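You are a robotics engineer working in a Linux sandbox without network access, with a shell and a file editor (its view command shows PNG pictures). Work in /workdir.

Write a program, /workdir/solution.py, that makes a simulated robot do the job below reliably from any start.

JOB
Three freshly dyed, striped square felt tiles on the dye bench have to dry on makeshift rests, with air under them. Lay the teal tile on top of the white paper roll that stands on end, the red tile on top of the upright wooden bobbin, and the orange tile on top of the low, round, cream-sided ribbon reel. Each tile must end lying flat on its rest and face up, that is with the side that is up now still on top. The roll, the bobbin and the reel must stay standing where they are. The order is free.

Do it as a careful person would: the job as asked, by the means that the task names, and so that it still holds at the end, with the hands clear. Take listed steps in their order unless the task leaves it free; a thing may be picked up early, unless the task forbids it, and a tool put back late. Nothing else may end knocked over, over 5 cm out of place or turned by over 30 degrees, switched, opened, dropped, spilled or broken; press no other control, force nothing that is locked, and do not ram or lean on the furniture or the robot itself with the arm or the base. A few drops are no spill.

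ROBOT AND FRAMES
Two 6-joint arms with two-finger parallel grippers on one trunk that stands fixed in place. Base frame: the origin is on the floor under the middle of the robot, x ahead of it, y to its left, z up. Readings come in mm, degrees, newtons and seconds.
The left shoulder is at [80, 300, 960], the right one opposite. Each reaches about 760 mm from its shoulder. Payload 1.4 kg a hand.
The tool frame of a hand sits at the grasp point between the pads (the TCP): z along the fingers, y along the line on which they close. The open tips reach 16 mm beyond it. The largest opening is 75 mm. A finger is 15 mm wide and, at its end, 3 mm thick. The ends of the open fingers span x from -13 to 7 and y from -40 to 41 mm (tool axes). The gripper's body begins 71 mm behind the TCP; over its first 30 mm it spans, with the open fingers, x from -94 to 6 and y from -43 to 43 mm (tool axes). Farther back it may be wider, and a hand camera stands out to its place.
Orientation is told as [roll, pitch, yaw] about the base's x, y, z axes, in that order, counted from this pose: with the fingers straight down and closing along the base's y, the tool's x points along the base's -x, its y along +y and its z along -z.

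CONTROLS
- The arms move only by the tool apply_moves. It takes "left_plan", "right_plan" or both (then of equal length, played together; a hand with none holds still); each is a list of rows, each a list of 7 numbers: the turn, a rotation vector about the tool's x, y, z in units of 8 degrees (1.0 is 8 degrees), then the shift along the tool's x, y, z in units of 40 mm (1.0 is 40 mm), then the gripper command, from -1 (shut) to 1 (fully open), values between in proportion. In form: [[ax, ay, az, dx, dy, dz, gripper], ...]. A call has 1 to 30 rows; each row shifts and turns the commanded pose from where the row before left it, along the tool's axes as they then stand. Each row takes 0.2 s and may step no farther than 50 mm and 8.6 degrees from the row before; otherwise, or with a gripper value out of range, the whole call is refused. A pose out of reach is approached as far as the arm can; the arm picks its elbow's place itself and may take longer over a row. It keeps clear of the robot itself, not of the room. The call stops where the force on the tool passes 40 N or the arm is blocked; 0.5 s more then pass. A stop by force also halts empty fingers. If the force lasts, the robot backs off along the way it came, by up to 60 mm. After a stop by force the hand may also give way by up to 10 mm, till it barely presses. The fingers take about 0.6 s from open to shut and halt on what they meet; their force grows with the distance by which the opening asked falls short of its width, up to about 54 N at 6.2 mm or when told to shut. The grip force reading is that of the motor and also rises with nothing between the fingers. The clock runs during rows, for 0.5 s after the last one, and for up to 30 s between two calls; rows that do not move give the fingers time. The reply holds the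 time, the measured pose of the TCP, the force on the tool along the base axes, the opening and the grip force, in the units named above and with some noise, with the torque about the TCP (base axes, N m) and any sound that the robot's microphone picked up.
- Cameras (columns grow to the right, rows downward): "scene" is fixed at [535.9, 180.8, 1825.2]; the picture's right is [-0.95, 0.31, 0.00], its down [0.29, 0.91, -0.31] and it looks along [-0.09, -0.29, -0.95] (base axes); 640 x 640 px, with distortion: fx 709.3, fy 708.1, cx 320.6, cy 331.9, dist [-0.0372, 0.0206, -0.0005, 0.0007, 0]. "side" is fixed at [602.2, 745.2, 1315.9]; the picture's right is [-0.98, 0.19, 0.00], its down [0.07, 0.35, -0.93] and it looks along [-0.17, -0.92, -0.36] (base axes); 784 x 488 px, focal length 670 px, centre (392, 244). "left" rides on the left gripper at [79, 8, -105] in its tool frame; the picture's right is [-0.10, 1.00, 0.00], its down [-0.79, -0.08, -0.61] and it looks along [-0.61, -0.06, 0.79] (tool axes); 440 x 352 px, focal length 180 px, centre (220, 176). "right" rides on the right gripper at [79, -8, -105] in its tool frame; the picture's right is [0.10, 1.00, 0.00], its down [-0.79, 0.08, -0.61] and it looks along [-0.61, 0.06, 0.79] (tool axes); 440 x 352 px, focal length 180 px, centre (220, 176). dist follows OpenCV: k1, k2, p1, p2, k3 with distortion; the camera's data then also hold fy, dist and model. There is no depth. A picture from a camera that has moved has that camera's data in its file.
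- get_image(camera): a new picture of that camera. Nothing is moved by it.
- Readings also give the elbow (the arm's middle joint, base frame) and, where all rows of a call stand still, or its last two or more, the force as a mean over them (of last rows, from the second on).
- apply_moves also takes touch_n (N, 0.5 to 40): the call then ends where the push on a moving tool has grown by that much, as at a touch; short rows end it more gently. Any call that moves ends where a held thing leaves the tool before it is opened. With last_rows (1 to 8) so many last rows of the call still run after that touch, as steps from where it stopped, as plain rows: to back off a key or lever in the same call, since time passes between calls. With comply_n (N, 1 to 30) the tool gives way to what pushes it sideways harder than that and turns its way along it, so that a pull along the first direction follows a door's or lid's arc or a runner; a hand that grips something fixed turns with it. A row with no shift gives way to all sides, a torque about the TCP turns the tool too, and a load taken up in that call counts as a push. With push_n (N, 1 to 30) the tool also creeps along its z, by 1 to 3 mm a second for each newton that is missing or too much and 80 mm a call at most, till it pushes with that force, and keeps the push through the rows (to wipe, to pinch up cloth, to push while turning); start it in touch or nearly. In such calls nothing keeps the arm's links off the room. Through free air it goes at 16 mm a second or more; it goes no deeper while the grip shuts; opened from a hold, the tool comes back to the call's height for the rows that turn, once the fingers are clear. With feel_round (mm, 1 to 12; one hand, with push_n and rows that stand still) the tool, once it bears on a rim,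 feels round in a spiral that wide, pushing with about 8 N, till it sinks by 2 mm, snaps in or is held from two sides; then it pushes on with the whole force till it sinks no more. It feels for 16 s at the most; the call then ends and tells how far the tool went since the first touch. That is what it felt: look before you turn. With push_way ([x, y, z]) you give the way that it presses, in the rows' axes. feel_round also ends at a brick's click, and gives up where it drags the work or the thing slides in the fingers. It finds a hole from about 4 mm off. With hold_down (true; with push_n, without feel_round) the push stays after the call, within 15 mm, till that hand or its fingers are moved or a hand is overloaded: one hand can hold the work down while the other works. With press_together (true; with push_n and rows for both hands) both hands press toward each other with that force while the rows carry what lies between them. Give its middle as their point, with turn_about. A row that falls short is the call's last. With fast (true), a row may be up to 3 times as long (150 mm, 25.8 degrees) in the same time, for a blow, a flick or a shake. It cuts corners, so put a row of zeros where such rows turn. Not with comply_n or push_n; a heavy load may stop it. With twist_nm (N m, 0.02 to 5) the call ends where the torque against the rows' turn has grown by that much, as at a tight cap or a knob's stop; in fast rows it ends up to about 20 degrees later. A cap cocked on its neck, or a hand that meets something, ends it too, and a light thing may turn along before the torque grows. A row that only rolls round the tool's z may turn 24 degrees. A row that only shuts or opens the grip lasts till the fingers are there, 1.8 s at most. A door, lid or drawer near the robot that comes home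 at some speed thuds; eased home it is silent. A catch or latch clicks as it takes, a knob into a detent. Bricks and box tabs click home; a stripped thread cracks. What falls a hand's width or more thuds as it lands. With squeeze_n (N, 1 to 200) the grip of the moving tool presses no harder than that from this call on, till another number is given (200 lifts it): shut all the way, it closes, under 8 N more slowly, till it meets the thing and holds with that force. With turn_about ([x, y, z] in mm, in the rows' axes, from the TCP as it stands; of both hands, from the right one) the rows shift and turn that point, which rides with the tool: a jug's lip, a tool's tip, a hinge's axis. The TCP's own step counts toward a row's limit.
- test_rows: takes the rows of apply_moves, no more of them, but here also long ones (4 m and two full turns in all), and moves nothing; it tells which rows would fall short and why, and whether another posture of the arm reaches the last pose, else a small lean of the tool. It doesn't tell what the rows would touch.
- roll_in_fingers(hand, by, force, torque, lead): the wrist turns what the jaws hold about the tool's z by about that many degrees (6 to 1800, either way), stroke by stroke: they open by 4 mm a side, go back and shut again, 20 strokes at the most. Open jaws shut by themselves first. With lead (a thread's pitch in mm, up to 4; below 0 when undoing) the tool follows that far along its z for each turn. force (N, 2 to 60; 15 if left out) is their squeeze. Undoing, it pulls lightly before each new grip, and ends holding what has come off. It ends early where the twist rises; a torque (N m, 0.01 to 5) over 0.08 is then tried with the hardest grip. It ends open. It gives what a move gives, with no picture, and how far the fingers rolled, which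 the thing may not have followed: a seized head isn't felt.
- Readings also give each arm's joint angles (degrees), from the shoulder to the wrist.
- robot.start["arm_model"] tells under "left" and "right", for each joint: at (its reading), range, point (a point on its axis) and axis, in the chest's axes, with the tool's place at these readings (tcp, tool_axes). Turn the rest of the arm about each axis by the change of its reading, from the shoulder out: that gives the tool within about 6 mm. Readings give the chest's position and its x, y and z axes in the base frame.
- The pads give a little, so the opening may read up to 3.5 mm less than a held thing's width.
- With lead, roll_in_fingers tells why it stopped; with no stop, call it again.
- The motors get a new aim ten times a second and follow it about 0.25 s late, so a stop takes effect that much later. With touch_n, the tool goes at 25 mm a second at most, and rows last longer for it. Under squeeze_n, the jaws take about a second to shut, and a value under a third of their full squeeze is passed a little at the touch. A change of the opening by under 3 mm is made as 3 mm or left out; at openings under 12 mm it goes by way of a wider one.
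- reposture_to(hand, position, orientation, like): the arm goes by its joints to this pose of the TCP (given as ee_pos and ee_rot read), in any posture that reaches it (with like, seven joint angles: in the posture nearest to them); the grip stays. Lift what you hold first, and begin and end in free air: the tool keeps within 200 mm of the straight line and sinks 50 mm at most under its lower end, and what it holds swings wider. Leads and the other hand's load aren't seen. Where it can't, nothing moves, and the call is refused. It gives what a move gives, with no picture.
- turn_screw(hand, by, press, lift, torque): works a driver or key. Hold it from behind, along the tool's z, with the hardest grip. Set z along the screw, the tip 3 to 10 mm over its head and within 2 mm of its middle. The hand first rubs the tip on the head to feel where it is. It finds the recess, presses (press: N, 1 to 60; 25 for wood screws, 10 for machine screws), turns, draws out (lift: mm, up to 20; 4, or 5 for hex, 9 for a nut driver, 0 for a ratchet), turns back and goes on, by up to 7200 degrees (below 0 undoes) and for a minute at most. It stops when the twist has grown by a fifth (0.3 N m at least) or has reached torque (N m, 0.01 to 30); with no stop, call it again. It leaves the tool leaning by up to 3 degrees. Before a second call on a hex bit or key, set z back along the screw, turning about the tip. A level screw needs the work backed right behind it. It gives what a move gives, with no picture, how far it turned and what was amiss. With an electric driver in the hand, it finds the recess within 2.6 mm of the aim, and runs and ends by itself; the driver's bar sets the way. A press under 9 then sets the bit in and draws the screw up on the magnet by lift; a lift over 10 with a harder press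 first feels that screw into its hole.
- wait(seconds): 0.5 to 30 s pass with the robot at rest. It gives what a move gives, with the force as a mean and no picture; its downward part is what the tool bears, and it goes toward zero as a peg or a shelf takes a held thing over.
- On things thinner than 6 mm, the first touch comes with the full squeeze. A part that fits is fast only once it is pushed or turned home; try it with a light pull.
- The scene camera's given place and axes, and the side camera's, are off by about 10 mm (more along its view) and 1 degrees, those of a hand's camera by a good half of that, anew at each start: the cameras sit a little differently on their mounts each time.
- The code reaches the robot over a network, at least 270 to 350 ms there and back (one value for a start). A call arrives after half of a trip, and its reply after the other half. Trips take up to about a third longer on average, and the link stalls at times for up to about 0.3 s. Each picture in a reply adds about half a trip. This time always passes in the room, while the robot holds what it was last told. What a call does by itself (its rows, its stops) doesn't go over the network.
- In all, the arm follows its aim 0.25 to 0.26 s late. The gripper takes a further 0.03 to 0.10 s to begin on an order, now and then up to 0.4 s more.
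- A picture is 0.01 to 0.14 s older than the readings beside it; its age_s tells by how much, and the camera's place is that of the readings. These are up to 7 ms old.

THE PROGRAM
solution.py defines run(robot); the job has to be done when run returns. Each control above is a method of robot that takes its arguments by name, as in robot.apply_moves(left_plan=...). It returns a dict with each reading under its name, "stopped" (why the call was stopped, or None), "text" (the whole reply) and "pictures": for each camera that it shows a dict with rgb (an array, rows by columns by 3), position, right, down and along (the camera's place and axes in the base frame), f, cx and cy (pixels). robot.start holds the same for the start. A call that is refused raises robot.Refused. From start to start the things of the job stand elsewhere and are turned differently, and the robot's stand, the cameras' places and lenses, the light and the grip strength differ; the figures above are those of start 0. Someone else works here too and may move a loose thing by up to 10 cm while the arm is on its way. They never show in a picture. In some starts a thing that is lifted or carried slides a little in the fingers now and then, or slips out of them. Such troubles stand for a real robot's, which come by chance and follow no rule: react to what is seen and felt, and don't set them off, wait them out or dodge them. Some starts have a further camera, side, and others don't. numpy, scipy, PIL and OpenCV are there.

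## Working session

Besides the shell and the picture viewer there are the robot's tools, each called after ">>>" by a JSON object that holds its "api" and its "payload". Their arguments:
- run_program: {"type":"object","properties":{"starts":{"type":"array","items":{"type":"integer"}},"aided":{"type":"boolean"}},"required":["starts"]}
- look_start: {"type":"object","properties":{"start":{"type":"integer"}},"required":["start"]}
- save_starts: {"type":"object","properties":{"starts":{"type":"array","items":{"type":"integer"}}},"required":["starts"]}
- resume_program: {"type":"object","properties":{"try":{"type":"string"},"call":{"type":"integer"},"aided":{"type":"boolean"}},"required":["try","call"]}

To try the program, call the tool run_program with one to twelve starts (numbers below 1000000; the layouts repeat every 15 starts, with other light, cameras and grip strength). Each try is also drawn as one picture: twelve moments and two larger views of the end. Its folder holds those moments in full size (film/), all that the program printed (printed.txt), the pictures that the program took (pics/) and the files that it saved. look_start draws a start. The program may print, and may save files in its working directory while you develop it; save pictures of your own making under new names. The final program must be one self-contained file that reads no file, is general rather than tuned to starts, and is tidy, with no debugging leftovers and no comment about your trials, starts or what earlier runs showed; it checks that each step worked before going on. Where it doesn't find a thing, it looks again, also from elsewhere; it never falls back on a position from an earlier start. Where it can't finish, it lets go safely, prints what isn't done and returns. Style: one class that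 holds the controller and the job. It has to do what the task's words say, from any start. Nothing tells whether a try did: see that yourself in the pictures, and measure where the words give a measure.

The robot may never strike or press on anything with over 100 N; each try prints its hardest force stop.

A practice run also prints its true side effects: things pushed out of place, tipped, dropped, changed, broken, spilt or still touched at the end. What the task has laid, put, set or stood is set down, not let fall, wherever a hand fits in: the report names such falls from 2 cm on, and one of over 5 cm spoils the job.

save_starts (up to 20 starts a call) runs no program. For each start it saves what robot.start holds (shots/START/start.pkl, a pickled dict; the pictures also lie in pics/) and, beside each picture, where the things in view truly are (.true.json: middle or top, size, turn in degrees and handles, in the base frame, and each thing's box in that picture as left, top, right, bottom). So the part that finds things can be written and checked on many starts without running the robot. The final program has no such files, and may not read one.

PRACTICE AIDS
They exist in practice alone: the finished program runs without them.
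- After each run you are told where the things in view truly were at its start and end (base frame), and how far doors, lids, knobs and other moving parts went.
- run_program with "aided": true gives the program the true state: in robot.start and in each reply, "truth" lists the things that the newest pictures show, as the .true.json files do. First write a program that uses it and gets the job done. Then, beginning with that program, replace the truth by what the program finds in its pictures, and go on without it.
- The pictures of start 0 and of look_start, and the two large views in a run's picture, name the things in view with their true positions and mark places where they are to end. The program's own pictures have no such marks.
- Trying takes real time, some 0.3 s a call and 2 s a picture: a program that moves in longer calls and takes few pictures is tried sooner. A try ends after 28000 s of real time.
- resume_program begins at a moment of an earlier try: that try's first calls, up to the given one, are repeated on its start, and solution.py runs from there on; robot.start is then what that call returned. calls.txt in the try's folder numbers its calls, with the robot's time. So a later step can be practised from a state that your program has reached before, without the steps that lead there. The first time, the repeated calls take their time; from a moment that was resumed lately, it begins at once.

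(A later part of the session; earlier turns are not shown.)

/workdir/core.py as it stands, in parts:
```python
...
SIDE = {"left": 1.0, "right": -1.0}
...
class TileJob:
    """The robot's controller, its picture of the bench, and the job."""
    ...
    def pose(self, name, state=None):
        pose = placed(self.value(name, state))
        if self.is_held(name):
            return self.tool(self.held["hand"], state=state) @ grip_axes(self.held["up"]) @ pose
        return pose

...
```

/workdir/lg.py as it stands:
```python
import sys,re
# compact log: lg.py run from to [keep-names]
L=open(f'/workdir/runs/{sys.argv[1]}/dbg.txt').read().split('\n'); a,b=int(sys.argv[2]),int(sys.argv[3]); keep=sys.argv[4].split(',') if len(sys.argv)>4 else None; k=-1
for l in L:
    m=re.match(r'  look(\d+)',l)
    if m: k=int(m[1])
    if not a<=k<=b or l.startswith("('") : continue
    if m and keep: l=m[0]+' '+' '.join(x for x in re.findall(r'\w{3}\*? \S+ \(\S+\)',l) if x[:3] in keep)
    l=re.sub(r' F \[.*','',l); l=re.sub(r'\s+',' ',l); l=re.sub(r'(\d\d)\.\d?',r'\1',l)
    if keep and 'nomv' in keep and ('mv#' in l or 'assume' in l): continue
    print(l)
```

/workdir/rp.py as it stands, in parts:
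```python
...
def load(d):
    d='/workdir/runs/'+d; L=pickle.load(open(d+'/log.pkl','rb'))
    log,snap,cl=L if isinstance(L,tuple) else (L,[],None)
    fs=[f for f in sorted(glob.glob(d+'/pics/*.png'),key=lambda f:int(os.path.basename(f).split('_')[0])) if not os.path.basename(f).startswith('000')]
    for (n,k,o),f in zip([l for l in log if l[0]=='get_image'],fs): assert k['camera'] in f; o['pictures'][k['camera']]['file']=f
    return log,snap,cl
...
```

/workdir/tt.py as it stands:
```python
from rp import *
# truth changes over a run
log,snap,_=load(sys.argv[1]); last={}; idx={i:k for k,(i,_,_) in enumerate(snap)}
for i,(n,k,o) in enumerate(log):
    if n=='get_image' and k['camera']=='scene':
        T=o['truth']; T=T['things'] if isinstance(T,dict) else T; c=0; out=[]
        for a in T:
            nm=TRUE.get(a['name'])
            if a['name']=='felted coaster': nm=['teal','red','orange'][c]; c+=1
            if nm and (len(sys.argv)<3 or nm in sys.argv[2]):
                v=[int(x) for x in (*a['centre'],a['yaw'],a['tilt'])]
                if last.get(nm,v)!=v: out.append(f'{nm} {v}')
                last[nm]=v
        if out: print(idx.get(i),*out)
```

>>> {"api": "run_program", "payload": {"starts": [15,16,17,19,20,22], "aided": true}}

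```text
start 15: the program ran to its end; ended at 703 s after 297 calls; force stops 0; side effects: none; picture: runs/016_start15/film.png
truly, at the start (base frame, mm): felted coaster middle [450.0, -217.0, 883.0], turned -99.0 degrees; spare till roll middle [693.0, -109.0, 905.0], turned 25.0 degrees; felted coaster middle [437.0, -53.0, 883.0], turned -100.0 degrees; wooden bobbin middle [613.0, -121.0, 915.0], turned -160.0 degrees; felted coaster middle [443.0, 116.0, 883.0], turned 133.0 degrees; ribbon reel middle [594.0, 90.0, 893.0], turned -145.0 degrees; wool skein middle [460.0, 450.0, 900.0], turned 90.0 degrees; wool skein middle [525.0, 450.0, 900.0], turned 90.0 degrees; sponge middle [470.0, -550.0, 896.0]; indigo vat start key middle [606.0, 275.0, 929.0], slid to -0.0 (shut 0.0, open 6.0); dye bench undyed drawer middle [580.0, 300.0, 743.0], slid to 0.0 (shut 0.0, open 328.0); indigo vat power switch middle [605.0, 470.0, 929.0], turned to -12.0 degrees (shut -12.0, open 12.0); drying cabinet door middle [587.0, -425.0, 1093.0], turned to 0.0 degrees (shut 0.0, open 105.0); dye bench indigo drawer middle [580.0, 300.0, 618.0], slid to 0.0 (shut 0.0, open 328.0); indigo vat middle [720.0, 370.0, 965.0], turned -90.0 degrees
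truly, at the end (base frame, mm): felted coaster middle [713.0, -175.0, 909.0], turned -180.0 degrees; spare till roll middle [693.0, -109.0, 905.0], turned 25.0 degrees; felted coaster middle [633.0, -142.0, 953.0], turned -119.0 degrees; wooden bobbin middle [633.0, -144.0, 915.0], turned 171.0 degrees; felted coaster middle [593.0, 89.0, 909.0], turned 130.0 degrees; ribbon reel middle [594.0, 90.0, 893.0], turned -145.0 degrees; wool skein middle [460.0, 450.0, 900.0], turned 90.0 degrees; sponge middle [470.0, -550.0, 896.0]; wool skein middle [525.0, 450.0, 900.0], turned 90.0 degrees; drying cabinet door middle [587.0, -425.0, 1093.0], turned to 0.0 degrees (shut 0.0, open 105.0); indigo vat start key middle [606.0, 275.0, 929.0], slid to -0.0 (shut 0.0, open 6.0)
truly, parts that move: indigo vat start key slides from 0 (shut) to 6 (open) mm: -0 at the start, -0 to -0 on the way, -0 at the end; dye bench undyed drawer slides from 0 (shut) to 328 (open) mm: 0 at the start, 0 to 0 on the way, 0 at the end; indigo vat power switch turns from -12 (shut) to 12 (open) degrees: -12 at the start, -12 to -12 on the way, -12 at the end; drying cabinet door turns from 0 (shut) to 105 (open) degrees: 0 at the start, 0 to 0 on the way, 0 at the end; dye bench indigo drawer slides from 0 (shut) to 328 (open) mm: 0 at the start, 0 to 0 on the way, 0 at the end; indigo vat lid turns from 0 (shut) to 95 (open) degrees: -0 at the start, -0 to -0 on the way, -0 at the end
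The teal tile: test drop.
The teal tile: no fingertip can reach it.
The teal tile: it is not in the fingers.
The teal tile: no fingertip can reach it.
The teal tile: no fingertip can reach it.
The teal tile: no fingertip can reach it.
The red tile: test drop.
Not done: the teal tile does not lie on the roll.

start 16: the program ran to its end; ended at 517 s after 241 calls; force stops 0; side effects: none; picture: runs/016_start16/film.png
truly, at the start (base frame, mm): felted coaster middle [506.0, -342.0, 883.0], turned -35.0 degrees; spare till roll middle [678.0, -84.0, 905.0], turned 15.0 degrees; felted coaster middle [442.0, -34.0, 883.0], turned -140.0 degrees; wooden bobbin middle [615.0, 50.0, 915.0], turned 131.0 degrees; felted coaster middle [465.0, 167.0, 883.0], turned 57.0 degrees; ribbon reel middle [640.0, 159.0, 893.0], turned -59.0 degrees; sponge middle [470.0, -550.0, 896.0]; wool skein middle [460.0, 450.0, 900.0], turned 90.0 degrees; wool skein middle [525.0, 450.0, 900.0], turned 90.0 degrees; indigo vat start key middle [606.0, 275.0, 929.0], slid to -0.0 (shut 0.0, open 6.0); dye bench undyed drawer middle [580.0, 300.0, 743.0], slid to 0.0 (shut 0.0, open 328.0); indigo vat power switch middle [605.0, 470.0, 929.0], turned to -12.0 degrees (shut -12.0, open 12.0); drying cabinet door middle [587.0, -425.0, 1093.0], turned to 0.0 degrees (shut 0.0, open 105.0); dye bench indigo drawer middle [580.0, 300.0, 618.0], slid to 0.0 (shut 0.0, open 328.0); indigo vat middle [720.0, 370.0, 965.0], turned -90.0 degrees
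truly, at the end (base frame, mm): felted coaster middle [671.0, -85.0, 933.0], turned 4.0 degrees; spare till roll middle [678.0, -84.0, 905.0], turned 15.0 degrees; felted coaster middle [615.0, 50.0, 953.0], turned -87.0 degrees; wooden bobbin middle [615.0, 50.0, 915.0], turned 131.0 degrees; felted coaster middle [637.0, 159.0, 909.0], turned 91.0 degrees; ribbon reel middle [640.0, 159.0, 893.0], turned -59.0 degrees; wool skein middle [460.0, 450.0, 900.0], turned 90.0 degrees; wool skein middle [525.0, 450.0, 900.0], turned 90.0 degrees; sponge middle [470.0, -550.0, 896.0]; drying cabinet door middle [587.0, -425.0, 1093.0], turned to 0.0 degrees (shut 0.0, open 105.0); indigo vat start key middle [606.0, 275.0, 929.0], slid to -0.0 (shut 0.0, open 6.0); indigo vat power switch middle [605.0, 470.0, 929.0], turned to -12.0 degrees (shut -12.0, open 12.0)
truly, parts that move: indigo vat start key slides from 0 (shut) to 6 (open) mm: -0 at the start, -0 to -0 on the way, -0 at the end; dye bench undyed drawer slides from 0 (shut) to 328 (open) mm: 0 at the start, 0 to 0 on the way, 0 at the end; indigo vat power switch turns from -12 (shut) to 12 (open) degrees: -12 at the start, -12 to -12 on the way, -12 at the end; drying cabinet door turns from 0 (shut) to 105 (open) degrees: 0 at the start, 0 to 0 on the way, 0 at the end; dye bench indigo drawer slides from 0 (shut) to 328 (open) mm: 0 at the start, 0 to 0 on the way, 0 at the end; indigo vat lid turns from 0 (shut) to 95 (open) degrees: -0 at the start, -0 to -0 on the way, -0 at the end; drying cabinet power switch turns from -12 (shut) to 12 (open) degrees: -12 at the start, -12 to -12 on the way, -12 at the end; drying cabinet start key slides from 0 (shut) to 6 (open) mm: -0 at the start, -0 to -0 on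 the way, -0 at the end
The orange tile: test drop.
The teal tile: test drop.

start 17: the program ran to its end; ended at 515 s after 256 calls; force stops 0; side effects: mug rug was dropped, not set down; stock mug rug was dropped, not set down; picture: runs/016_start17/film.png
truly, at the start (base frame, mm): felted coaster middle [496.0, -209.0, 883.0], turned 106.0 degrees; spare till roll middle [645.0, -142.0, 905.0], turned 133.0 degrees; felted coaster middle [431.0, 13.0, 883.0], turned 172.0 degrees; wooden bobbin middle [596.0, -43.0, 915.0], turned 99.0 degrees; felted coaster middle [439.0, 196.0, 883.0], turned -51.0 degrees; ribbon reel middle [689.0, 180.0, 893.0], turned 130.0 degrees; wool skein middle [460.0, 500.0, 900.0], turned 90.0 degrees; sponge middle [470.0, -500.0, 896.0]; wool skein middle [525.0, 500.0, 900.0], turned 90.0 degrees; indigo vat start key middle [606.0, 325.0, 929.0], slid to -0.0 (shut 0.0, open 6.0); dye bench undyed drawer middle [580.0, 350.0, 743.0], slid to 0.0 (shut 0.0, open 328.0); drying cabinet door middle [587.0, -375.0, 1093.0], turned to 0.0 degrees (shut 0.0, open 105.0); indigo vat power switch middle [605.0, 520.0, 929.0], turned to -12.0 degrees (shut -12.0, open 12.0); dye bench indigo drawer middle [580.0, 350.0, 618.0], slid to 0.0 (shut 0.0, open 328.0); indigo vat middle [720.0, 420.0, 965.0], turned -90.0 degrees
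truly, at the end (base frame, mm): felted coaster middle [644.0, -140.0, 933.0], turned -179.0 degrees; spare till roll middle [645.0, -142.0, 905.0], turned 133.0 degrees; felted coaster middle [596.0, -42.0, 953.0], turned 87.0 degrees; wooden bobbin middle [597.0, -41.0, 915.0], turned 99.0 degrees; felted coaster middle [687.0, 181.0, 909.0], turned -77.0 degrees; ribbon reel middle [689.0, 180.0, 893.0], turned 130.0 degrees; wool skein middle [460.0, 500.0, 900.0], turned 90.0 degrees; sponge middle [470.0, -500.0, 896.0]; wool skein middle [525.0, 500.0, 900.0], turned 90.0 degrees; drying cabinet door middle [587.0, -375.0, 1093.0], turned to 0.0 degrees (shut 0.0, open 105.0); indigo vat start key middle [606.0, 325.0, 929.0], slid to -0.0 (shut 0.0, open 6.0)
truly, parts that move: indigo vat start key slides from 0 (shut) to 6 (open) mm: -0 at the start, -0 to -0 on the way, -0 at the end; dye bench undyed drawer slides from 0 (shut) to 328 (open) mm: 0 at the start, 0 to 0 on the way, 0 at the end; drying cabinet door turns from 0 (shut) to 105 (open) degrees: 0 at the start, 0 to 0 on the way, 0 at the end; indigo vat power switch turns from -12 (shut) to 12 (open) degrees: -12 at the start, -12 to -12 on the way, -12 at the end; dye bench indigo drawer slides from 0 (shut) to 328 (open) mm: 0 at the start, 0 to 0 on the way, 0 at the end; indigo vat lid turns from 0 (shut) to 95 (open) degrees: -0 at the start, -0 to -0 on the way, -0 at the end; drying cabinet start key slides from 0 (shut) to 6 (open) mm: -0 at the start, -0 to -0 on the way, -0 at the end; drying cabinet power switch turns from -12 (shut) to 12 (open) degrees: -12 at the start, -12 to -12 on the way, -12 at the end
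The orange tile: test drop.
The teal tile: test drop.

start 19: the program ran to its end; ended at 340 s after 161 calls; force stops 1, the hardest at 40 N; side effects: mug rug was dropped, not set down; picture: runs/016_start19/film.png
truly, at the start (base frame, mm): felted coaster middle [458.0, -266.0, 883.0], turned 169.0 degrees; spare till roll middle [591.0, -154.0, 905.0], turned 36.0 degrees; felted coaster middle [436.0, -100.0, 883.0], turned 160.0 degrees; wooden bobbin middle [640.0, -5.0, 915.0], turned -138.0 degrees; felted coaster middle [481.0, 254.0, 883.0], turned -102.0 degrees; ribbon reel middle [622.0, 89.0, 893.0], turned -179.0 degrees; wool skein middle [460.0, 500.0, 900.0], turned 90.0 degrees; sponge middle [470.0, -500.0, 896.0]; wool skein middle [525.0, 500.0, 900.0], turned 90.0 degrees; indigo vat start key middle [606.0, 325.0, 929.0], slid to -0.0 (shut 0.0, open 6.0); dye bench undyed drawer middle [580.0, 350.0, 743.0], slid to 0.0 (shut 0.0, open 328.0); drying cabinet door middle [587.0, -375.0, 1093.0], turned to 0.0 degrees (shut 0.0, open 105.0); indigo vat power switch middle [605.0, 520.0, 929.0], turned to -12.0 degrees (shut -12.0, open 12.0); dye bench indigo drawer middle [580.0, 350.0, 618.0], slid to 0.0 (shut 0.0, open 328.0); indigo vat middle [720.0, 420.0, 965.0], turned -90.0 degrees
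truly, at the end (base frame, mm): felted coaster middle [422.0, -109.0, 889.0], turned 102.0 degrees; spare till roll middle [591.0, -154.0, 905.0], turned 36.0 degrees; felted coaster middle [439.0, -102.0, 883.0], turned 159.0 degrees; wooden bobbin middle [640.0, -5.0, 915.0], turned -138.0 degrees; felted coaster middle [619.0, 90.0, 909.0], turned -168.0 degrees; ribbon reel middle [622.0, 89.0, 893.0], turned -179.0 degrees; wool skein middle [460.0, 500.0, 900.0], turned 90.0 degrees; sponge middle [470.0, -500.0, 896.0]; wool skein middle [525.0, 500.0, 900.0], turned 90.0 degrees; drying cabinet door middle [587.0, -375.0, 1093.0], turned to 0.0 degrees (shut 0.0, open 105.0); indigo vat start key middle [606.0, 325.0, 929.0], slid to -0.0 (shut 0.0, open 6.0)
truly, parts that move: indigo vat start key slides from 0 (shut) to 6 (open) mm: -0 at the start, -0 to -0 on the way, -0 at the end; dye bench undyed drawer slides from 0 (shut) to 328 (open) mm: 0 at the start, 0 to 0 on the way, 0 at the end; drying cabinet door turns from 0 (shut) to 105 (open) degrees: 0 at the start, 0 to 0 on the way, 0 at the end; indigo vat power switch turns from -12 (shut) to 12 (open) degrees: -12 at the start, -12 to -12 on the way, -12 at the end; dye bench indigo drawer slides from 0 (shut) to 328 (open) mm: 0 at the start, 0 to 0 on the way, 0 at the end; indigo vat lid turns from 0 (shut) to 95 (open) degrees: -0 at the start, -0 to -0 on the way, -0 at the end; drying cabinet start key slides from 0 (shut) to 6 (open) mm: -0 at the start, -0 to -0 on the way, -0 at the end; drying cabinet power switch turns from -12 (shut) to 12 (open) degrees: -12 at the start, -12 to -12 on the way, -12 at the end
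The teal tile: test drop.
The teal tile: the right arm stopped: stopped in row 4 (right hand): the force on the tool passed its limit at 40 N (the readings are from after the stop); the commanded pose is now the measured one.
The teal tile: no fingertip can reach it.
The teal tile: no fingertip can reach it.
The teal tile: no fingertip can reach it.
The teal tile: no fingertip can reach it.
The red tile: no fingertip can reach it.
The red tile: no fingertip can reach it.
The red tile: no fingertip can reach it.
The red tile: no fingertip can reach it.
The red tile: no fingertip can reach it.
The red tile: no fingertip can reach it.
Not done: the teal tile does not lie on the roll.
Not done: the red tile does not lie on the bobbin.

start 20: the program ran to its end; ended at 507 s after 237 calls; force stops 0; side effects: mug rug tipped; picture: runs/016_start20/film.png
truly, at the start (base frame, mm): felted coaster middle [490.0, -202.0, 883.0], turned -72.0 degrees; spare till roll middle [606.0, -45.0, 905.0], turned 19.0 degrees; felted coaster middle [475.0, 42.0, 883.0], turned 95.0 degrees; wooden bobbin middle [660.0, 45.0, 915.0], turned 15.0 degrees; felted coaster middle [483.0, 197.0, 883.0], turned 69.0 degrees; ribbon reel middle [679.0, 183.0, 893.0], turned 24.0 degrees; sponge middle [470.0, -450.0, 896.0]; wool skein middle [460.0, 550.0, 900.0], turned 90.0 degrees; indigo vat start key middle [606.0, 375.0, 929.0], slid to -0.0 (shut 0.0, open 6.0); dye bench undyed drawer middle [580.0, 400.0, 743.0], slid to 0.0 (shut 0.0, open 328.0); wool skein middle [525.0, 550.0, 900.0], turned 90.0 degrees; drying cabinet door middle [587.0, -325.0, 1093.0], turned to 0.0 degrees (shut 0.0, open 105.0); dye bench indigo drawer middle [580.0, 400.0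, 618.0], slid to 0.0 (shut 0.0, open 328.0); indigo vat power switch middle [605.0, 570.0, 929.0], turned to -12.0 degrees (shut -12.0, open 12.0)
truly, at the end (base frame, mm): felted coaster middle [606.0, -45.0, 933.0], turned -131.0 degrees; spare till roll middle [606.0, -45.0, 905.0], turned 19.0 degrees; felted coaster middle [659.0, 45.0, 953.0], turned 77.0 degrees; wooden bobbin middle [660.0, 45.0, 915.0], turned 15.0 degrees; felted coaster middle [679.0, 181.0, 909.0], turned 32.0 degrees; ribbon reel middle [679.0, 183.0, 893.0], turned 24.0 degrees; sponge middle [470.0, -450.0, 896.0]; wool skein middle [460.0, 550.0, 900.0], turned 90.0 degrees; wool skein middle [525.0, 550.0, 900.0], turned 90.0 degrees; drying cabinet door middle [587.0, -325.0, 1093.0], turned to 0.0 degrees (shut 0.0, open 105.0); indigo vat start key middle [606.0, 375.0, 929.0], slid to -0.0 (shut 0.0, open 6.0)
truly, parts that move: indigo vat start key slides from 0 (shut) to 6 (open) mm: -0 at the start, -0 to -0 on the way, -0 at the end; dye bench undyed drawer slides from 0 (shut) to 328 (open) mm: 0 at the start, 0 to 0 on the way, 0 at the end; drying cabinet door turns from 0 (shut) to 105 (open) degrees: 0 at the start, 0 to 0 on the way, 0 at the end; dye bench indigo drawer slides from 0 (shut) to 328 (open) mm: 0 at the start, 0 to 0 on the way, 0 at the end; indigo vat power switch turns from -12 (shut) to 12 (open) degrees: -12 at the start, -12 to -12 on the way, -12 at the end; indigo vat lid turns from 0 (shut) to 95 (open) degrees: -0 at the start, -0 to -0 on the way, -0 at the end; drying cabinet start key slides from 0 (shut) to 6 (open) mm: -0 at the start, -0 to -0 on the way, -0 at the end; drying cabinet power switch turns from -12 (shut) to 12 (open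) degrees: -12 at the start, -12 to -12 on the way, -12 at the end
The orange tile: test drop.
The teal tile: test drop.

start 22: the program ran to its end; ended at 526 s after 251 calls; force stops 0; side effects: none; picture: runs/016_start22/film.png
truly, at the start (base frame, mm): felted coaster middle [447.0, -214.0, 883.0], turned -176.0 degrees; spare till roll middle [570.0, -100.0, 905.0], turned -78.0 degrees; felted coaster middle [434.0, -26.0, 883.0], turned 27.0 degrees; wooden bobbin middle [613.0, -15.0, 915.0], turned 171.0 degrees; felted coaster middle [499.0, 150.0, 883.0], turned 144.0 degrees; ribbon reel middle [666.0, 188.0, 893.0], turned -169.0 degrees; sponge middle [470.0, -450.0, 896.0]; wool skein middle [460.0, 550.0, 900.0], turned 90.0 degrees; indigo vat start key middle [606.0, 375.0, 929.0], slid to -0.0 (shut 0.0, open 6.0); dye bench undyed drawer middle [580.0, 400.0, 743.0], slid to 0.0 (shut 0.0, open 328.0); wool skein middle [525.0, 550.0, 900.0], turned 90.0 degrees; drying cabinet door middle [587.0, -325.0, 1093.0], turned to 0.0 degrees (shut 0.0, open 105.0); dye bench indigo drawer middle [580.0, 400.0, 618.0], slid to 0.0 (shut 0.0, open 328.0); indigo vat power switch middle [605.0, 570.0, 929.0], turned to -12.0 degrees (shut -12.0, open 12.0)
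truly, at the end (base frame, mm): felted coaster middle [574.0, -98.0, 933.0], turned -90.0 degrees; spare till roll middle [570.0, -100.0, 905.0], turned -79.0 degrees; felted coaster middle [613.0, -15.0, 953.0], turned -4.0 degrees; wooden bobbin middle [613.0, -15.0, 915.0], turned 171.0 degrees; felted coaster middle [664.0, 190.0, 909.0], turned 134.0 degrees; ribbon reel middle [666.0, 188.0, 893.0], turned -169.0 degrees; sponge middle [470.0, -450.0, 896.0]; wool skein middle [460.0, 550.0, 900.0], turned 90.0 degrees; wool skein middle [525.0, 550.0, 900.0], turned 90.0 degrees; drying cabinet door middle [587.0, -325.0, 1093.0], turned to 0.0 degrees (shut 0.0, open 105.0); indigo vat start key middle [606.0, 375.0, 929.0], slid to -0.0 (shut 0.0, open 6.0)
truly, parts that move: indigo vat start key slides from 0 (shut) to 6 (open) mm: -0 at the start, -0 to -0 on the way, -0 at the end; dye bench undyed drawer slides from 0 (shut) to 328 (open) mm: 0 at the start, 0 to 0 on the way, 0 at the end; drying cabinet door turns from 0 (shut) to 105 (open) degrees: 0 at the start, 0 to 0 on the way, 0 at the end; dye bench indigo drawer slides from 0 (shut) to 328 (open) mm: 0 at the start, 0 to 0 on the way, 0 at the end; indigo vat power switch turns from -12 (shut) to 12 (open) degrees: -12 at the start, -12 to -12 on the way, -12 at the end; drying cabinet power switch turns from -12 (shut) to 12 (open) degrees: -12 at the start, -12 to -12 on the way, -12 at the end; indigo vat lid turns from 0 (shut) to 95 (open) degrees: -0 at the start, -0 to -0 on the way, -0 at the end; drying cabinet start key slides from 0 (shut) to 6 (open) mm: -0 at the start, -0 to -0 on the way, -0 at the end
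The orange tile: test drop.
The red tile: test drop.
```

```bash
cd /workdir && for r in 15 16 17 19 20 22; do echo == $r; grep -n 'DROP\|SLANT\|!!' runs/016_start$r/dbg.txt | cut -c1-170 | sed 's/  */ /g'; done; python3 lg.py 016_start19 20 40 tea,red | cut -c1-220 | head -50
```

```text
== 15
99:DROP teal [ 670. -117.2 985.1 -6.2 5.9 -71.9]
113:SLANT teal [ 699.7 -161.7 912.7 32.5 0.9 4.6] (0.7) [([700.0, -164.0, 912.0], 33)]
122:SLANT teal [ 699.5 -161.6 914.2 32.6 1. 4.6] (0.7) [([700.0, -164.0, 912.0], 33)]
136:SLANT teal [ 699.6 -161.8 914.3 32.5 0.9 4.6] (0.7) [([700.0, -164.0, 912.0], 33)]
145:SLANT teal [ 695.3 -158.5 927.4 32.4 0.7 4.6] (0.7) [([700.0, -164.0, 912.0], 33)]
170:SLANT teal [ 712. -172.7 910.4 29. 0.8 0.3] (0.6) [([713.0, -175.0, 909.0], 29)]
179:SLANT teal [ 712.2 -172.7 910. 29. 0.8 0.3] (0.6) [([713.0, -175.0, 909.0], 29)]
193:SLANT teal [ 711.9 -172.4 911. 29.1 0.8 0.3] (0.6) [([713.0, -175.0, 909.0], 29)]
202:SLANT teal [ 712.3 -172.5 910.4 29. 0.7 0.3] (0.6) [([713.0, -175.0, 909.0], 29)]
216:SLANT teal [ 712.3 -172.5 910.6 28.8 0.6 0.2] (0.6) [([713.0, -175.0, 909.0], 29)]
228:SLANT teal [ 712.6 -172.4 909.9 29.1 0.8 0.3] (0.6) [([713.0, -175.0, 909.0], 29)]
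242:SLANT orange [593.4 90.3 909.2 0. 0.1 39.6] (1.0) [([593.0, 89.0, 909.0], 0)]
269:DROP red [ 527.4 -102.1 1018.2 -19.4 14. -55.7]
282:SLANT red [473.1 -96. 883.2 -0.5 0.3 42.3] (0.9) [([472.0, -97.0, 883.0], 0)]
== 16
74:DROP orange [599.6 147.4 991. -13.3 13. -4. ]
138:DROP teal [670. -82.7 980.5 0.4 12.6 4.3]
== 17
62:DROP orange [546. 171.9 991.2 -2.2 21.2 27.2]
76:SLANT orange [503.5 176. 882.3 -0.9 0.6 25.6] (1.0) [([510.0, 174.0, 883.0], 0)]
150:DROP teal [ 561.9 -98. 1050.2 3.1 -0.9 82.6]
164:SLANT teal [ 505. -147.3 882.6 0.3 0.4 -20.8] (1.0) [([511.0, -149.0, 883.0], 0)]
== 19
101:DROP teal [ 469.5 -124.7 995.9 -33.3 0. -64.5]
115:SLANT teal [ 422.3 -111.3 889.4 0.2 0.2 12.2] (1.0) [([417.0, -114.0, 889.0], 0), ([436.0, -100.0, 883.0], 0)]
122: !! 115 stopped in row 4 (right hand): the force on the tool passed its limit at 40 N (the readings are from after the stop); the commanded pose is now the measured 
== 20
67:DROP orange [473.6 204.3 964.2 -19.6 -4.3 -31.5]
81:SLANT orange [446.1 193. 884. 0.2 0.4 -32.1] (0.9) [([444.0, 193.0, 883.0], 0)]
146:DROP teal [ 505.1 -52.5 1035.9 12. -4.3 58.5]
163:SLANT teal [ 562. -104.3 911. 8.1 -22.9 8.4] (0.7) [([558.0, -105.0, 911.0], 156)]
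172:SLANT teal [ 562.1 -104.2 910.9 8.3 -22.8 8.3] (0.7) [([558.0, -105.0, 911.0], 156)]
== 22
64:DROP orange [588.4 160.2 985.8 -14.3 13.1 -56.7]
77:SLANT orange [556.7 153.8 881.3 0.3 1.8 41. ] (1.0) [([557.0, 153.0, 883.0], 0)]
193:DROP red [ 460.8 3.6 1031.1 11. 10.6 33.7]
207:SLANT red [392.9 42.7 882.9 -0.7 -0.1 13.9] (1.0) [([393.0, 39.0, 883.0], 0)]
 look20 tea 3,3 (0.8) red 3,4 (0.9)
PLAN teal right 1 x=402 y=-270 turn=-49 ahead=58 beside=-11 pinch_heading=38 pinch_tilt=27 gape=56 run_up=57 lay_heading=-21 lay_tilt=11 off_x=-1.2 off_y=6.5 release=35 veer=44 cost=14 1.8s
 mv#83 r n25 to [ 295 -318 923 ] err [ 2.1 -3.2 2.5] w 55
 look21 tea 5,3 (1.0) red 5,3 (0.9)
 mv#86 r n6 to [ 297 -318 883 ] err [-1.3 0.4 -1.9] w 55
 look22 tea 5,3 (1.0) red 5,3 (0.9)
 mv#89 r n10 to [ 351 -299 883 ] err [ 1.1 -1.5 0.9] w 55
 mv#90 r n15 to [ 365 -288 951] err [ 0. -0.5 1. ] w 16
 assume teal [ 58 -11 0. 0. 0. -49]
 mv#92 r n3 to [ 365 -288 971] err [-0.5 0.8 0.5] w 3.6
 look23 tea* 6,3 (0.9) red 5,3 (1.0)
 mv#95 r n30 to [ 411 -97 1024 ] err [-0.6 1. -1.6] w 3.6
DROP teal [ 469 -124 995 -33 0. -64]
SETBACK The teal tile test drop
 assume teal [0. 0. 0. 0. 0. 0.]
 assume teal [ 432 -107 883 0. 0. 0. ]
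 look24 tea 7,2,-5 (0.6) red 5,3 (0.4)
 mv#103 r n24 to [ 192 -348 985] err [ 1.8 -2.2 -0.7] w 0.0
 mv#104 l n13 to [ 360 240 1120] err [-2. -2. 0.1] w 74
 look25 tea 4,2,1 (1.0) red 5,3 (0.7)
 mv#106 l n13 to [189 354 988] err [ 0.3 -0.3 1.4] w 74
 mv#107 r n13 to [ 360 -240 1120] err [ 0.5 1.2 -0.8] w 75
 look26 tea 5,3,1 (1.0) red 5,4 (0.2)
 mv#109 r n12 to [ 193 -348 987] err [ 0.2 -0.4 -0.2] w 75
 look27 tea 5,3,1 (0.9) red 5,3 (0.4)
 assume teal [ 425 -112 888 1.9 1.6 13]
SLANT teal [ 422 -111 889 0.2 0.2 12] (1.0) [([417, -114, 889], 0), ([436, -100, 883], 0)]
 assume teal [ 422 -111 883 0. 0. 12]
PLAN teal left 1 x=407 y=-111 turn=91 ahead=40 beside=42 pinch_heading=-79 pinch_tilt=19 gape=56 run_up=49 lay_heading=-74 lay_tilt=15 off_x=-1.3 off_y=6.6 release=41 veer=-20 cost=15 3.9s
STROKE 65258186653548 dx=-6.6 dy=-47 lean=25 roll=-36 right
 mv#111 r n14 to [ 406 -160 929] err [-1.1 0. -2. ] w 0.0
 look28 tea 8,3,-6 (0.9) red 5,4 (0.4)
 mv#114 r n3 to [ 409 -160 909] err [-0.7 0.2 -0.8] w 0.0
 !! 115 stopped in row 4 (right hand): the force on the tool passed its limit at 40 N (the readings are from after the stop); the commanded pose is now the measured one {'stopped in row 4 (right hand)': 'the force on the
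SETBACK The teal tile the right arm stopped: stopped in row 4 (right hand): the force on the tool passed its limit at 40 N (the readings are from after the stop); the commanded pose is now the measured one
 look29 tea -10,-6 (0.8) red 5,4 (0.4)
PLAN teal left 1 x=412 y=-95 turn=95 ahead=39 beside=47 pinch_heading=-82 pinch_tilt=17 gape=54 run_up=60 lay_heading=-78 lay_tilt=14 off_x=-1.6 off_y=7.0 release=45 veer=-23 cost=16 3.9s
STROKE 1198448010626799 dx=-17 dy=-53 lean=26 roll=-37 right
SETBACK The teal tile no fingertip can reach it
 look30 tea -9,-5 (0.8) red 5,4 (0.4)
PLAN teal left 1 x=408 y=-102 turn=91 ahead=39 beside=42 pinch_heading=-79 pinch_tilt=18 gape=55 run_up=53 lay_heading=-74 lay_tilt=17 off_x=-1.2 off_y=6.8 release=44 veer=-24 cost=15 4.0s
STROKE 1142793617491425 dx=-12 dy=-51 lean=0.0 roll=-42 right
SETBACK The teal tile no fingertip can reach it
 look31 tea -9,-5 (0.8) red 5,4 (0.4)
PLAN teal left 1 x=406 y=-103 turn=88 ahead=44 beside=37 pinch_heading=-76 pinch_tilt=17 gape=54 run_up=53 lay_heading=-72 lay_tilt=15 off_x=-0.8 off_y=7.1 release=42 veer=-29 cost=15 3.8s
STROKE 116139200238954 dx=-12 dy=-51 lean=25 roll=-36 right
SETBACK The teal tile no fingertip can reach it
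 look32 tea -9,-5 (0.8) red 5,4 (0.4)
PLAN teal left 1 x=408 y=-107 turn=11 ahead=51 beside=-29 pinch_heading=0.4 pinch_tilt=26 gape=56 run_up=44 lay_heading=3.4 lay_tilt=15 off_x=-0.8 off_y=7.3 release=39 veer=28 cost=17 3.8s
STROKE 102309644506981 dx=-12 dy=-51 lean=25 roll=-36 right
```

View /workdir/runs/016_start15/film.png

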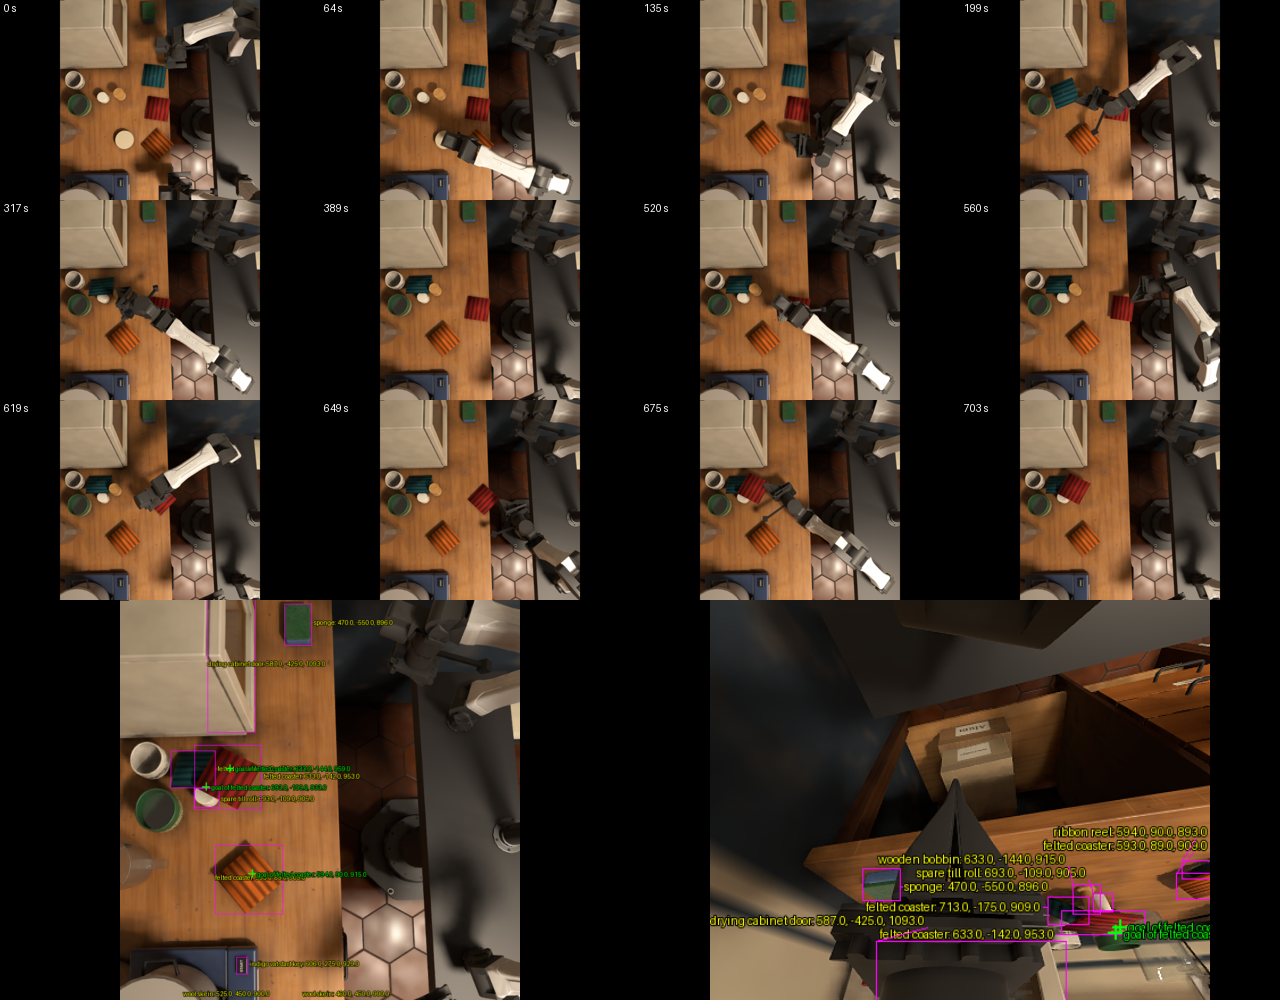

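```bash
cd /workdir && cat > a5.py <<'E'
from rp import *
import glob,re
def things(o): T=o.get('truth') or []; return T['things'] if isinstance(T,dict) else T
for r in sorted(glob.glob('runs/01[456]_*')):
    r=r[5:]; log,snap,cl=pickle.load(open(f'runs/{r}/log.pkl','rb'))
    prev=None; J=[]
    for k,(i,h,st) in enumerate(snap):
        d=pickle.loads(st)
        if not d['held']: prev=None; continue
        j=TileJob.__new__(TileJob); j.__dict__.update(d); t=d['held']['tile']; hand=d['held']['hand']
        c=[a for a in things(log[i][2]) if a['name']=='felted coaster' and norm(a['centre']-j.pose(t)[:3,3])<45]
        if k+1<len(snap):
            e=pickle.loads(snap[k+1][2])
            if e['held']:
                v=e['state'][e['slot'][t]]
                if prev is not None: J.append((norm((v-prev)[:2]),abs(v-prev)[5]))
                prev=v
    F=[max(abs(np.array(o[h+'_ft_force'])).max() for h in SIDE) for n,k,o in log if n=='apply_moves' and isinstance(o,dict)]
    print(r,'max jump',np.array(J).max(0),'top forces',np.sort(F)[-3:])
E
python3 a5.py; grep -B3 -A2 '!! 115' runs/016_start19/dbg.txt | cut -c1-200
```

```text
014_start0 max jump [1.6 0.3] top forces [ 9.9 10.1 10.3]
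014_start1 max jump [4.1 3.2] top forces [ 9.6 10.1 10.6]
014_start2 max jump [6.8 1. ] top forces [12.8 13.2 13.6]
014_start3 max jump [3.6 2.6] top forces [12.2 13.1 13.1]
014_start4 max jump [5.  0.6] top forces [ 9.7 10.  11.6]
014_start5 max jump [8.3 4.4] top forces [10.4 12.3 12.4]
014_start6 max jump [7.3 0.8] top forces [10.8 11.7 12.6]
014_start7 max jump [13.5  5.2] top forces [10.6 10.9 19. ]
    mv#111 r n14 to [ 406.7 -160.4  929.5] err [-1.1  0.  -2. ] w 0.0 F [-4.8, -2.7, -1.5]
  look28 sr ora 4,4 (1.0) tea 8,3,-6 (0.9) red 5,4 (0.4) ree 5,4 (0.0) rol 5,5 (1.0) bob 4,4 (0.9) edge 386.2 (0.0) 0.6s
    mv#114 r n3 to [ 409.  -160.3  909.5] err [-0.7  0.2 -0.8] w 0.0 F [0.0, 0.7, 1.7]
  !! 115 stopped in row 4 (right hand): the force on the tool passed its limit at 40 N (the readings are from after the stop); the commanded pose is now the measured one {'stopped in row 4 (right hand
SETBACK The teal tile the right arm stopped: stopped in row 4 (right hand): the force on the tool passed its limit at 40 N (the readings are from after the stop); the commanded pose is now the measure
  look29 s ora 4,4 (1.0) tea -10,-6 (0.8) red 5,4 (0.4) ree 5,4 (0.0) rol 5,5 (1.0) bob 4,4 (0.9) edge 386.2 (0.0) 0.3sTraceback (most recent call last):
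  File "/workdir/a5.py", line 19, in <module>
    print(r,'max jump',np.array(J).max(0),'top forces',np.sort(F)[-3:])
                       ~~~~~~~~~~~~~~~^^^
    return umr_maximum(a, axis, None, out, keepdims, initial, where)
ValueError: zero-size array to reduction operation maximum which has no identity
```

```bash
cd /workdir && sed -i 's/J=\[\]/J=[(0,0)]/; s/01\[456\]/01[56]/' a5.py && python3 a5.py; python3 - <<'E'
import pickle,numpy as np
np.set_printoptions(precision=2,suppress=True,linewidth=200)
log,_,_=pickle.load(open('/workdir/runs/016_start19/log.pkl','rb'))
for i in (114,115,116):
    n,k,o=log[i]; print(n,{a:np.array(b) for a,b in k.items()}); print({a:b for a,b in o.items() if a.startswith('right') or a not in log[0][2]})
E
python3 rp.py 016_start19 28 29
```

```text
015_start10 max jump [2.4 1.1] top forces [ 9.8 11.9 13. ]
015_start11 max jump [3.1 3.1] top forces [ 9.4 10.4 10.8]
015_start12 max jump [2.6 0.7] top forces [ 9.6  9.9 10.3]
015_start13 max jump [7.1 0.3] top forces [11.7 12.9 15.7]
015_start14 max jump [7.4 1. ] top forces [8.2 8.3 8.5]
015_start18 max jump [1.8 0.7] top forces [ 8.7  8.7 10.6]
015_start21 max jump [6.5 0.3] top forces [ 9.4 10.2 10.7]
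015_start8 max jump [6.6 0.7] top forces [8.4 8.7 9.9]
016_start15 max jump [0.7 0.2] top forces [ 9.9 10.2 12.7]
016_start16 max jump [5.3 0.9] top forces [10.3 10.5 11.6]
016_start17 max jump [4.2 0.5] top forces [ 9.8 10.2 13.9]
016_start19 max jump [6.  0.6] top forces [6.5 7.2 7.6]
016_start20 max jump [1.3 0.1] top forces [ 9.3 10.  12. ]
016_start22 max jump [6.4 0.8] top forces [17.1 19.4 22.5]
apply_moves {'right_plan': array([[ 0.01,  0.14, -0.06,  0.16, -0.13,  0.28, -1.  ],
       [-0.01,  0.  , -0.  , -0.02, -0.01,  0.2 , -1.  ]])}
{'right_ee_pos': [406.5, -162.7, 906.2], 'right_ee_rot': [13.4, -18.6, -15.8], 'right_ft_force': [0.0, 0.7, 1.7], 'right_torque': [-0.04, 0.06, -0.05], 'right_grip_width': 0.0, 'right_grasp_force': 39.1, 'right_joint angles': [17.5, 11.7, 0.0, 109.8, 35.8, 88.6, 31.3], 'right_elbow': [130.0, -278.2, 1219.2], "right joints allow a turn about the tool's z of": [80.0, -160.0]}
apply_moves {'right_plan': array([[ 0.02, -0.  ,  0.02,  0.05, -0.03,  0.12, -1.  ],
       [-0.  , -0.  ,  0.  ,  0.03, -0.03,  0.11, -1.  ],
       [-0.  , -0.  ,  0.  ,  0.03, -0.03,  0.11, -1.  ],
       [-0.  , -0.  ,  0.  ,  0.03, -0.03,  0.11, -1.  ]])}
{'right_ee_pos': [408.2, -160.6, 903.8], 'right_ee_rot': [14.6, -19.3, -15.9], 'right_ft_force': [1.8, 1.9, 0.1], 'right_torque': [0.04, -0.08, -0.03], 'right_grip_width': 0.0, 'right_grasp_force': 0.1, 'right_joint angles': [17.4, 11.4, 0.0, 111.0, 33.6, 88.0, 31.3], 'right_elbow': [129.1, -277.9, 1218.9], "right joints allow a turn about the tool's z of": [80.0, -160.0], 'stops so far': '1, the hardest at 40 N', 'stopped in row 4 (right hand)': 'the force on the tool passed its limit at 40 N (the readings are from after the stop); the commanded pose is now the measured one'}
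wait {'seconds': array(0.5)}
{'left_mean force': [0.16, -0.38, -0.03], 'right_ee_pos': [408.1, -161.1, 904.5], 'right_ee_rot': [14.5, -19.3, -15.9], 'right_ft_force': [0.3, 1.2, -0.5], 'right_mean force': [0.16, 0.09, 2.1], 'right_torque': [0.05, 0.02, -0.04], 'right_grip_width': 0.0, 'right_grasp_force': 0.1, 'right_joint angles': [17.4, 11.4, 0.0, 111.0, 33.8, 88.1, 31.3], 'right_elbow': [129.1, -277.9, 1218.9], 'stops so far': '1, the hardest at 40 N'}
  look0 sr ora 4,4 (1.0) tea 8,3,-6 (0.9) red 5,4 (0.4) ree 5,4 (0.0) rol 5,5 (1.0) bob 4,4 (0.9) edge 386.2 (0.0) 0.9s
  look1 s ora 4,4 (1.0) tea -10,-6 (0.8) red 5,4 (0.4) ree 5,4 (0.0) rol 5,5 (1.0) bob 4,4 (0.9) edge 386.2 (0.0) 0.4s
```

View /workdir/v/a.png

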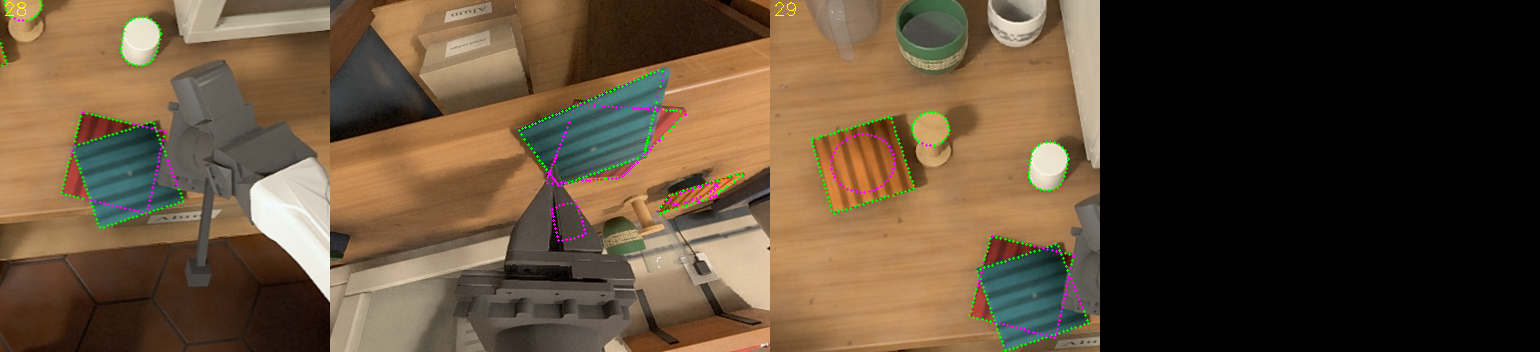

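```bash
cd /workdir && python3 - <<'E'
import cv2,glob,numpy as np
fs=sorted(glob.glob('runs/016_start20/pics/*scene.png'))
cv2.imwrite('v/a.png',np.hstack([cv2.imread(fs[1]),cv2.imread(fs[-1])])[100:560])
E
python3 lg.py 016_start20 29 50 tea,nomv | cut -c1-200 | head -40
```

```text
 look29 tea 3,1 (0.6)
 look30 tea 3,1 (0.7)
 look31 tea 3,1 (0.7)
 look32 tea 4,1 (0.7)
PLAN teal left 1 x=407 y=-203 turn=105 ahead=27 beside=49 pinch_heading=-84 pinch_tilt=18 gape=55 run_up=59 lay_heading=-30 lay_tilt=13 off_x=-0.4 off_y=-0.3 release=45 veer=50 cost=4.3 1.7s
 look33 tea 4,1 (0.9)
 look34 tea 3,1 (1.0)
 look35 tea* 4,2,4 (0.8)
DROP teal [ 505 -52 1035 12 -4.3 58]
SETBACK The teal tile test drop
 look36 tea 6,1,-32 (0.7)
 look37 tea 105,-66,-43 (0.0)
 look38 tea 10,7,-28 (0.6)
 look39 tea 6,3,-26 (0.7)
SLANT teal [ 562 -104 911 8.1 -22 8.4] (0.7) [([558, -105, 911], 156)]
 look40 tea 4,1 (0.5)
 look41 tea 4,1 (0.7)
 look42 tea 4,1 (0.7)
SLANT teal [ 562 -104 910 8.3 -22 8.3] (0.7) [([558, -105, 911], 156)]
PLAN teal left -1 x=562 y=-104 turn=85 ahead=47 beside=-5.0 pinch_heading=-77 pinch_tilt=18 gape=29 run_up=35 lay_heading=-35 lay_tilt=18 off_x=-0.8 off_y=0.0 release=44 veer=16 cost=14 3.3s
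 look43 tea 4,1 (0.7)
 look44 tea 4,2 (0.7)
 look45 tea* 5,1,1 (0.7)
 look46 tea* 5,2,1 (0.9)
 look47 tea* 5,2 (0.9)
 look48 tea 5,2,-1 (0.9)
PLAN red left 1 x=405 y=44 turn=5.2 ahead=49 beside=-37 pinch_heading=0.3 pinch_tilt=26 gape=55 run_up=41 lay_heading=-15 lay_tilt=2.0 off_x=-0.9 off_y=0.5 release=45 veer=-0.3 cost=7.0 3.8s
STROKE 0.8661526830336728 dx=22 dy=0.2 lean=17 roll=26 left
 look49 tea 5,2 (0.9)
 look50 tea 5,2 (0.9)
```

View /workdir/v/a.png

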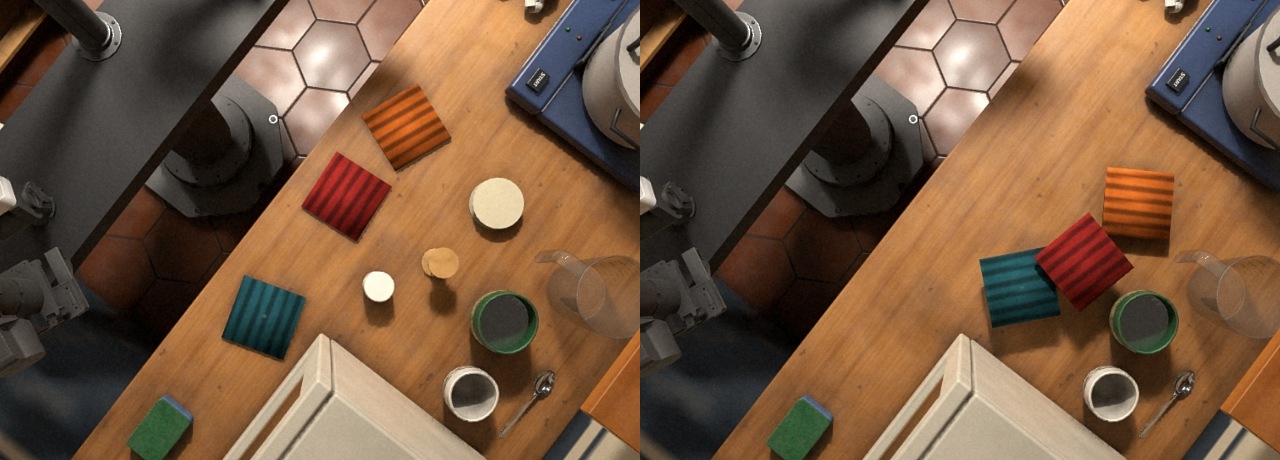

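```bash
cd /workdir && python3 tt.py 016_start15 bobbin | head; sed -n 145,163p runs/016_start15/dbg.txt | cut -c1-250 | sed 's/  */ /g'
```

```text
40 bobbin [633, -144, 915, 171, 0]
SLANT teal [ 695.3 -158.5 927.4 32.4 0.7 4.6] (0.7) [([700.0, -164.0, 912.0], 33)]
PLAN teal left -1 x=695.3 y=-158.5 turn=31.5 ahead=67.4 beside=-23.7 pinch_heading=-26.9 pinch_tilt=5.0 gape=56.0 run_up=59.8 lay_heading=-18.8 lay_tilt=27.1 off_x=-3.9 off_y=4.7 release=30.7 veer=24.1 cost=74.5 3.3s
 mv#134 l n29 to [ 589.2 -104.5 1008.1] err [-0.3 -1.4 4.6] w 57.1 F [-9.4, 7.4, -1.6]
 look38 sl ora -0,1 (1.0) tea -3,5,10 (0.7) red 0,1 (0.3) ree -1,1 (0.0) rol -1,1 (0.6) bob -1,1 (0.3) edge 380.0 (0.7) 0.8s
 mv#137 l n7 to [ 590.7 -105. 962.1] err [-0.6 0. 1.6] w 57.1 F [-5.7, 5.1, 1.7]
 look39 sl ora -0,1 (1.0) tea -3,4,10 (0.7) red -0,1 (0.3) ree -1,1 (0.0) rol -1,1 (0.6) bob -0,1 (0.5) edge 380.0 (0.7) 0.8s
 mv#140 l n10 to [ 648.5 -116.3 951.2] err [ 0.5 -0.5 3.5] w 57.1 F [-10.2, 6.8, -0.8]
 mv#141 l n2 to [ 648.5 -116.3 951.2] err [1.1 0.1 3.3] w 57.1 F [-4.4, 2.4, 0.3]
 mv#142 l n2 to [ 648.5 -116.3 951.2] err [ 0.8 -0.1 2.6] w 57.1 F [0.7, -1.1, 2.2]
 mv#143 l n4 to [ 649.8 -123.2 966.6] err [0.6 0.4 2.5] w 15.5 F [-8.3, 6.8, -1.0]
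 assume teal [ 67.4 -23.7 0. 0. 0. 31.1]
 mv#145 l n3 to [ 649.8 -123.2 986.6] err [ 0.3 0.2 -2.6] w 0.0 F [-3.8, 3.5, -2.4]
SETBACK The teal tile it is not in the fingers
 assume teal [0. 0. 0. 0. 0. 0.]
 assume teal [ 720. -170. 883. 0. 0. 0.]
 look40 s ora -0,1 (1.0) tea 4,-2,-18 (0.7) red -1,0 (0.5) ree -1,1 (0.0) rol -1,1 (0.2) bob -20,24 (0.0) edge 380.0 (0.8) 0.5s
 mv#150 l n28 to [ 360. 240. 1120.] err [ 2.4 -1.5 -0.7] w 75.1 F [3.3, -1.4, 4.2]
 look41 l ora -1,1 (0.8) tea 4,-2,-18 (0.0) red -1,1 (0.8) ree -1,1 (0.0) rol -1,1 (0.6) bob -20,25 (0.3) edge 380.0 (0.0) 0.3s
 mv#152 l n13 to [185.4 350.1 985.3] err [-0.2 -1.2 -1.1] w 75.1 F [1.9, -2.1, 1.0]
```

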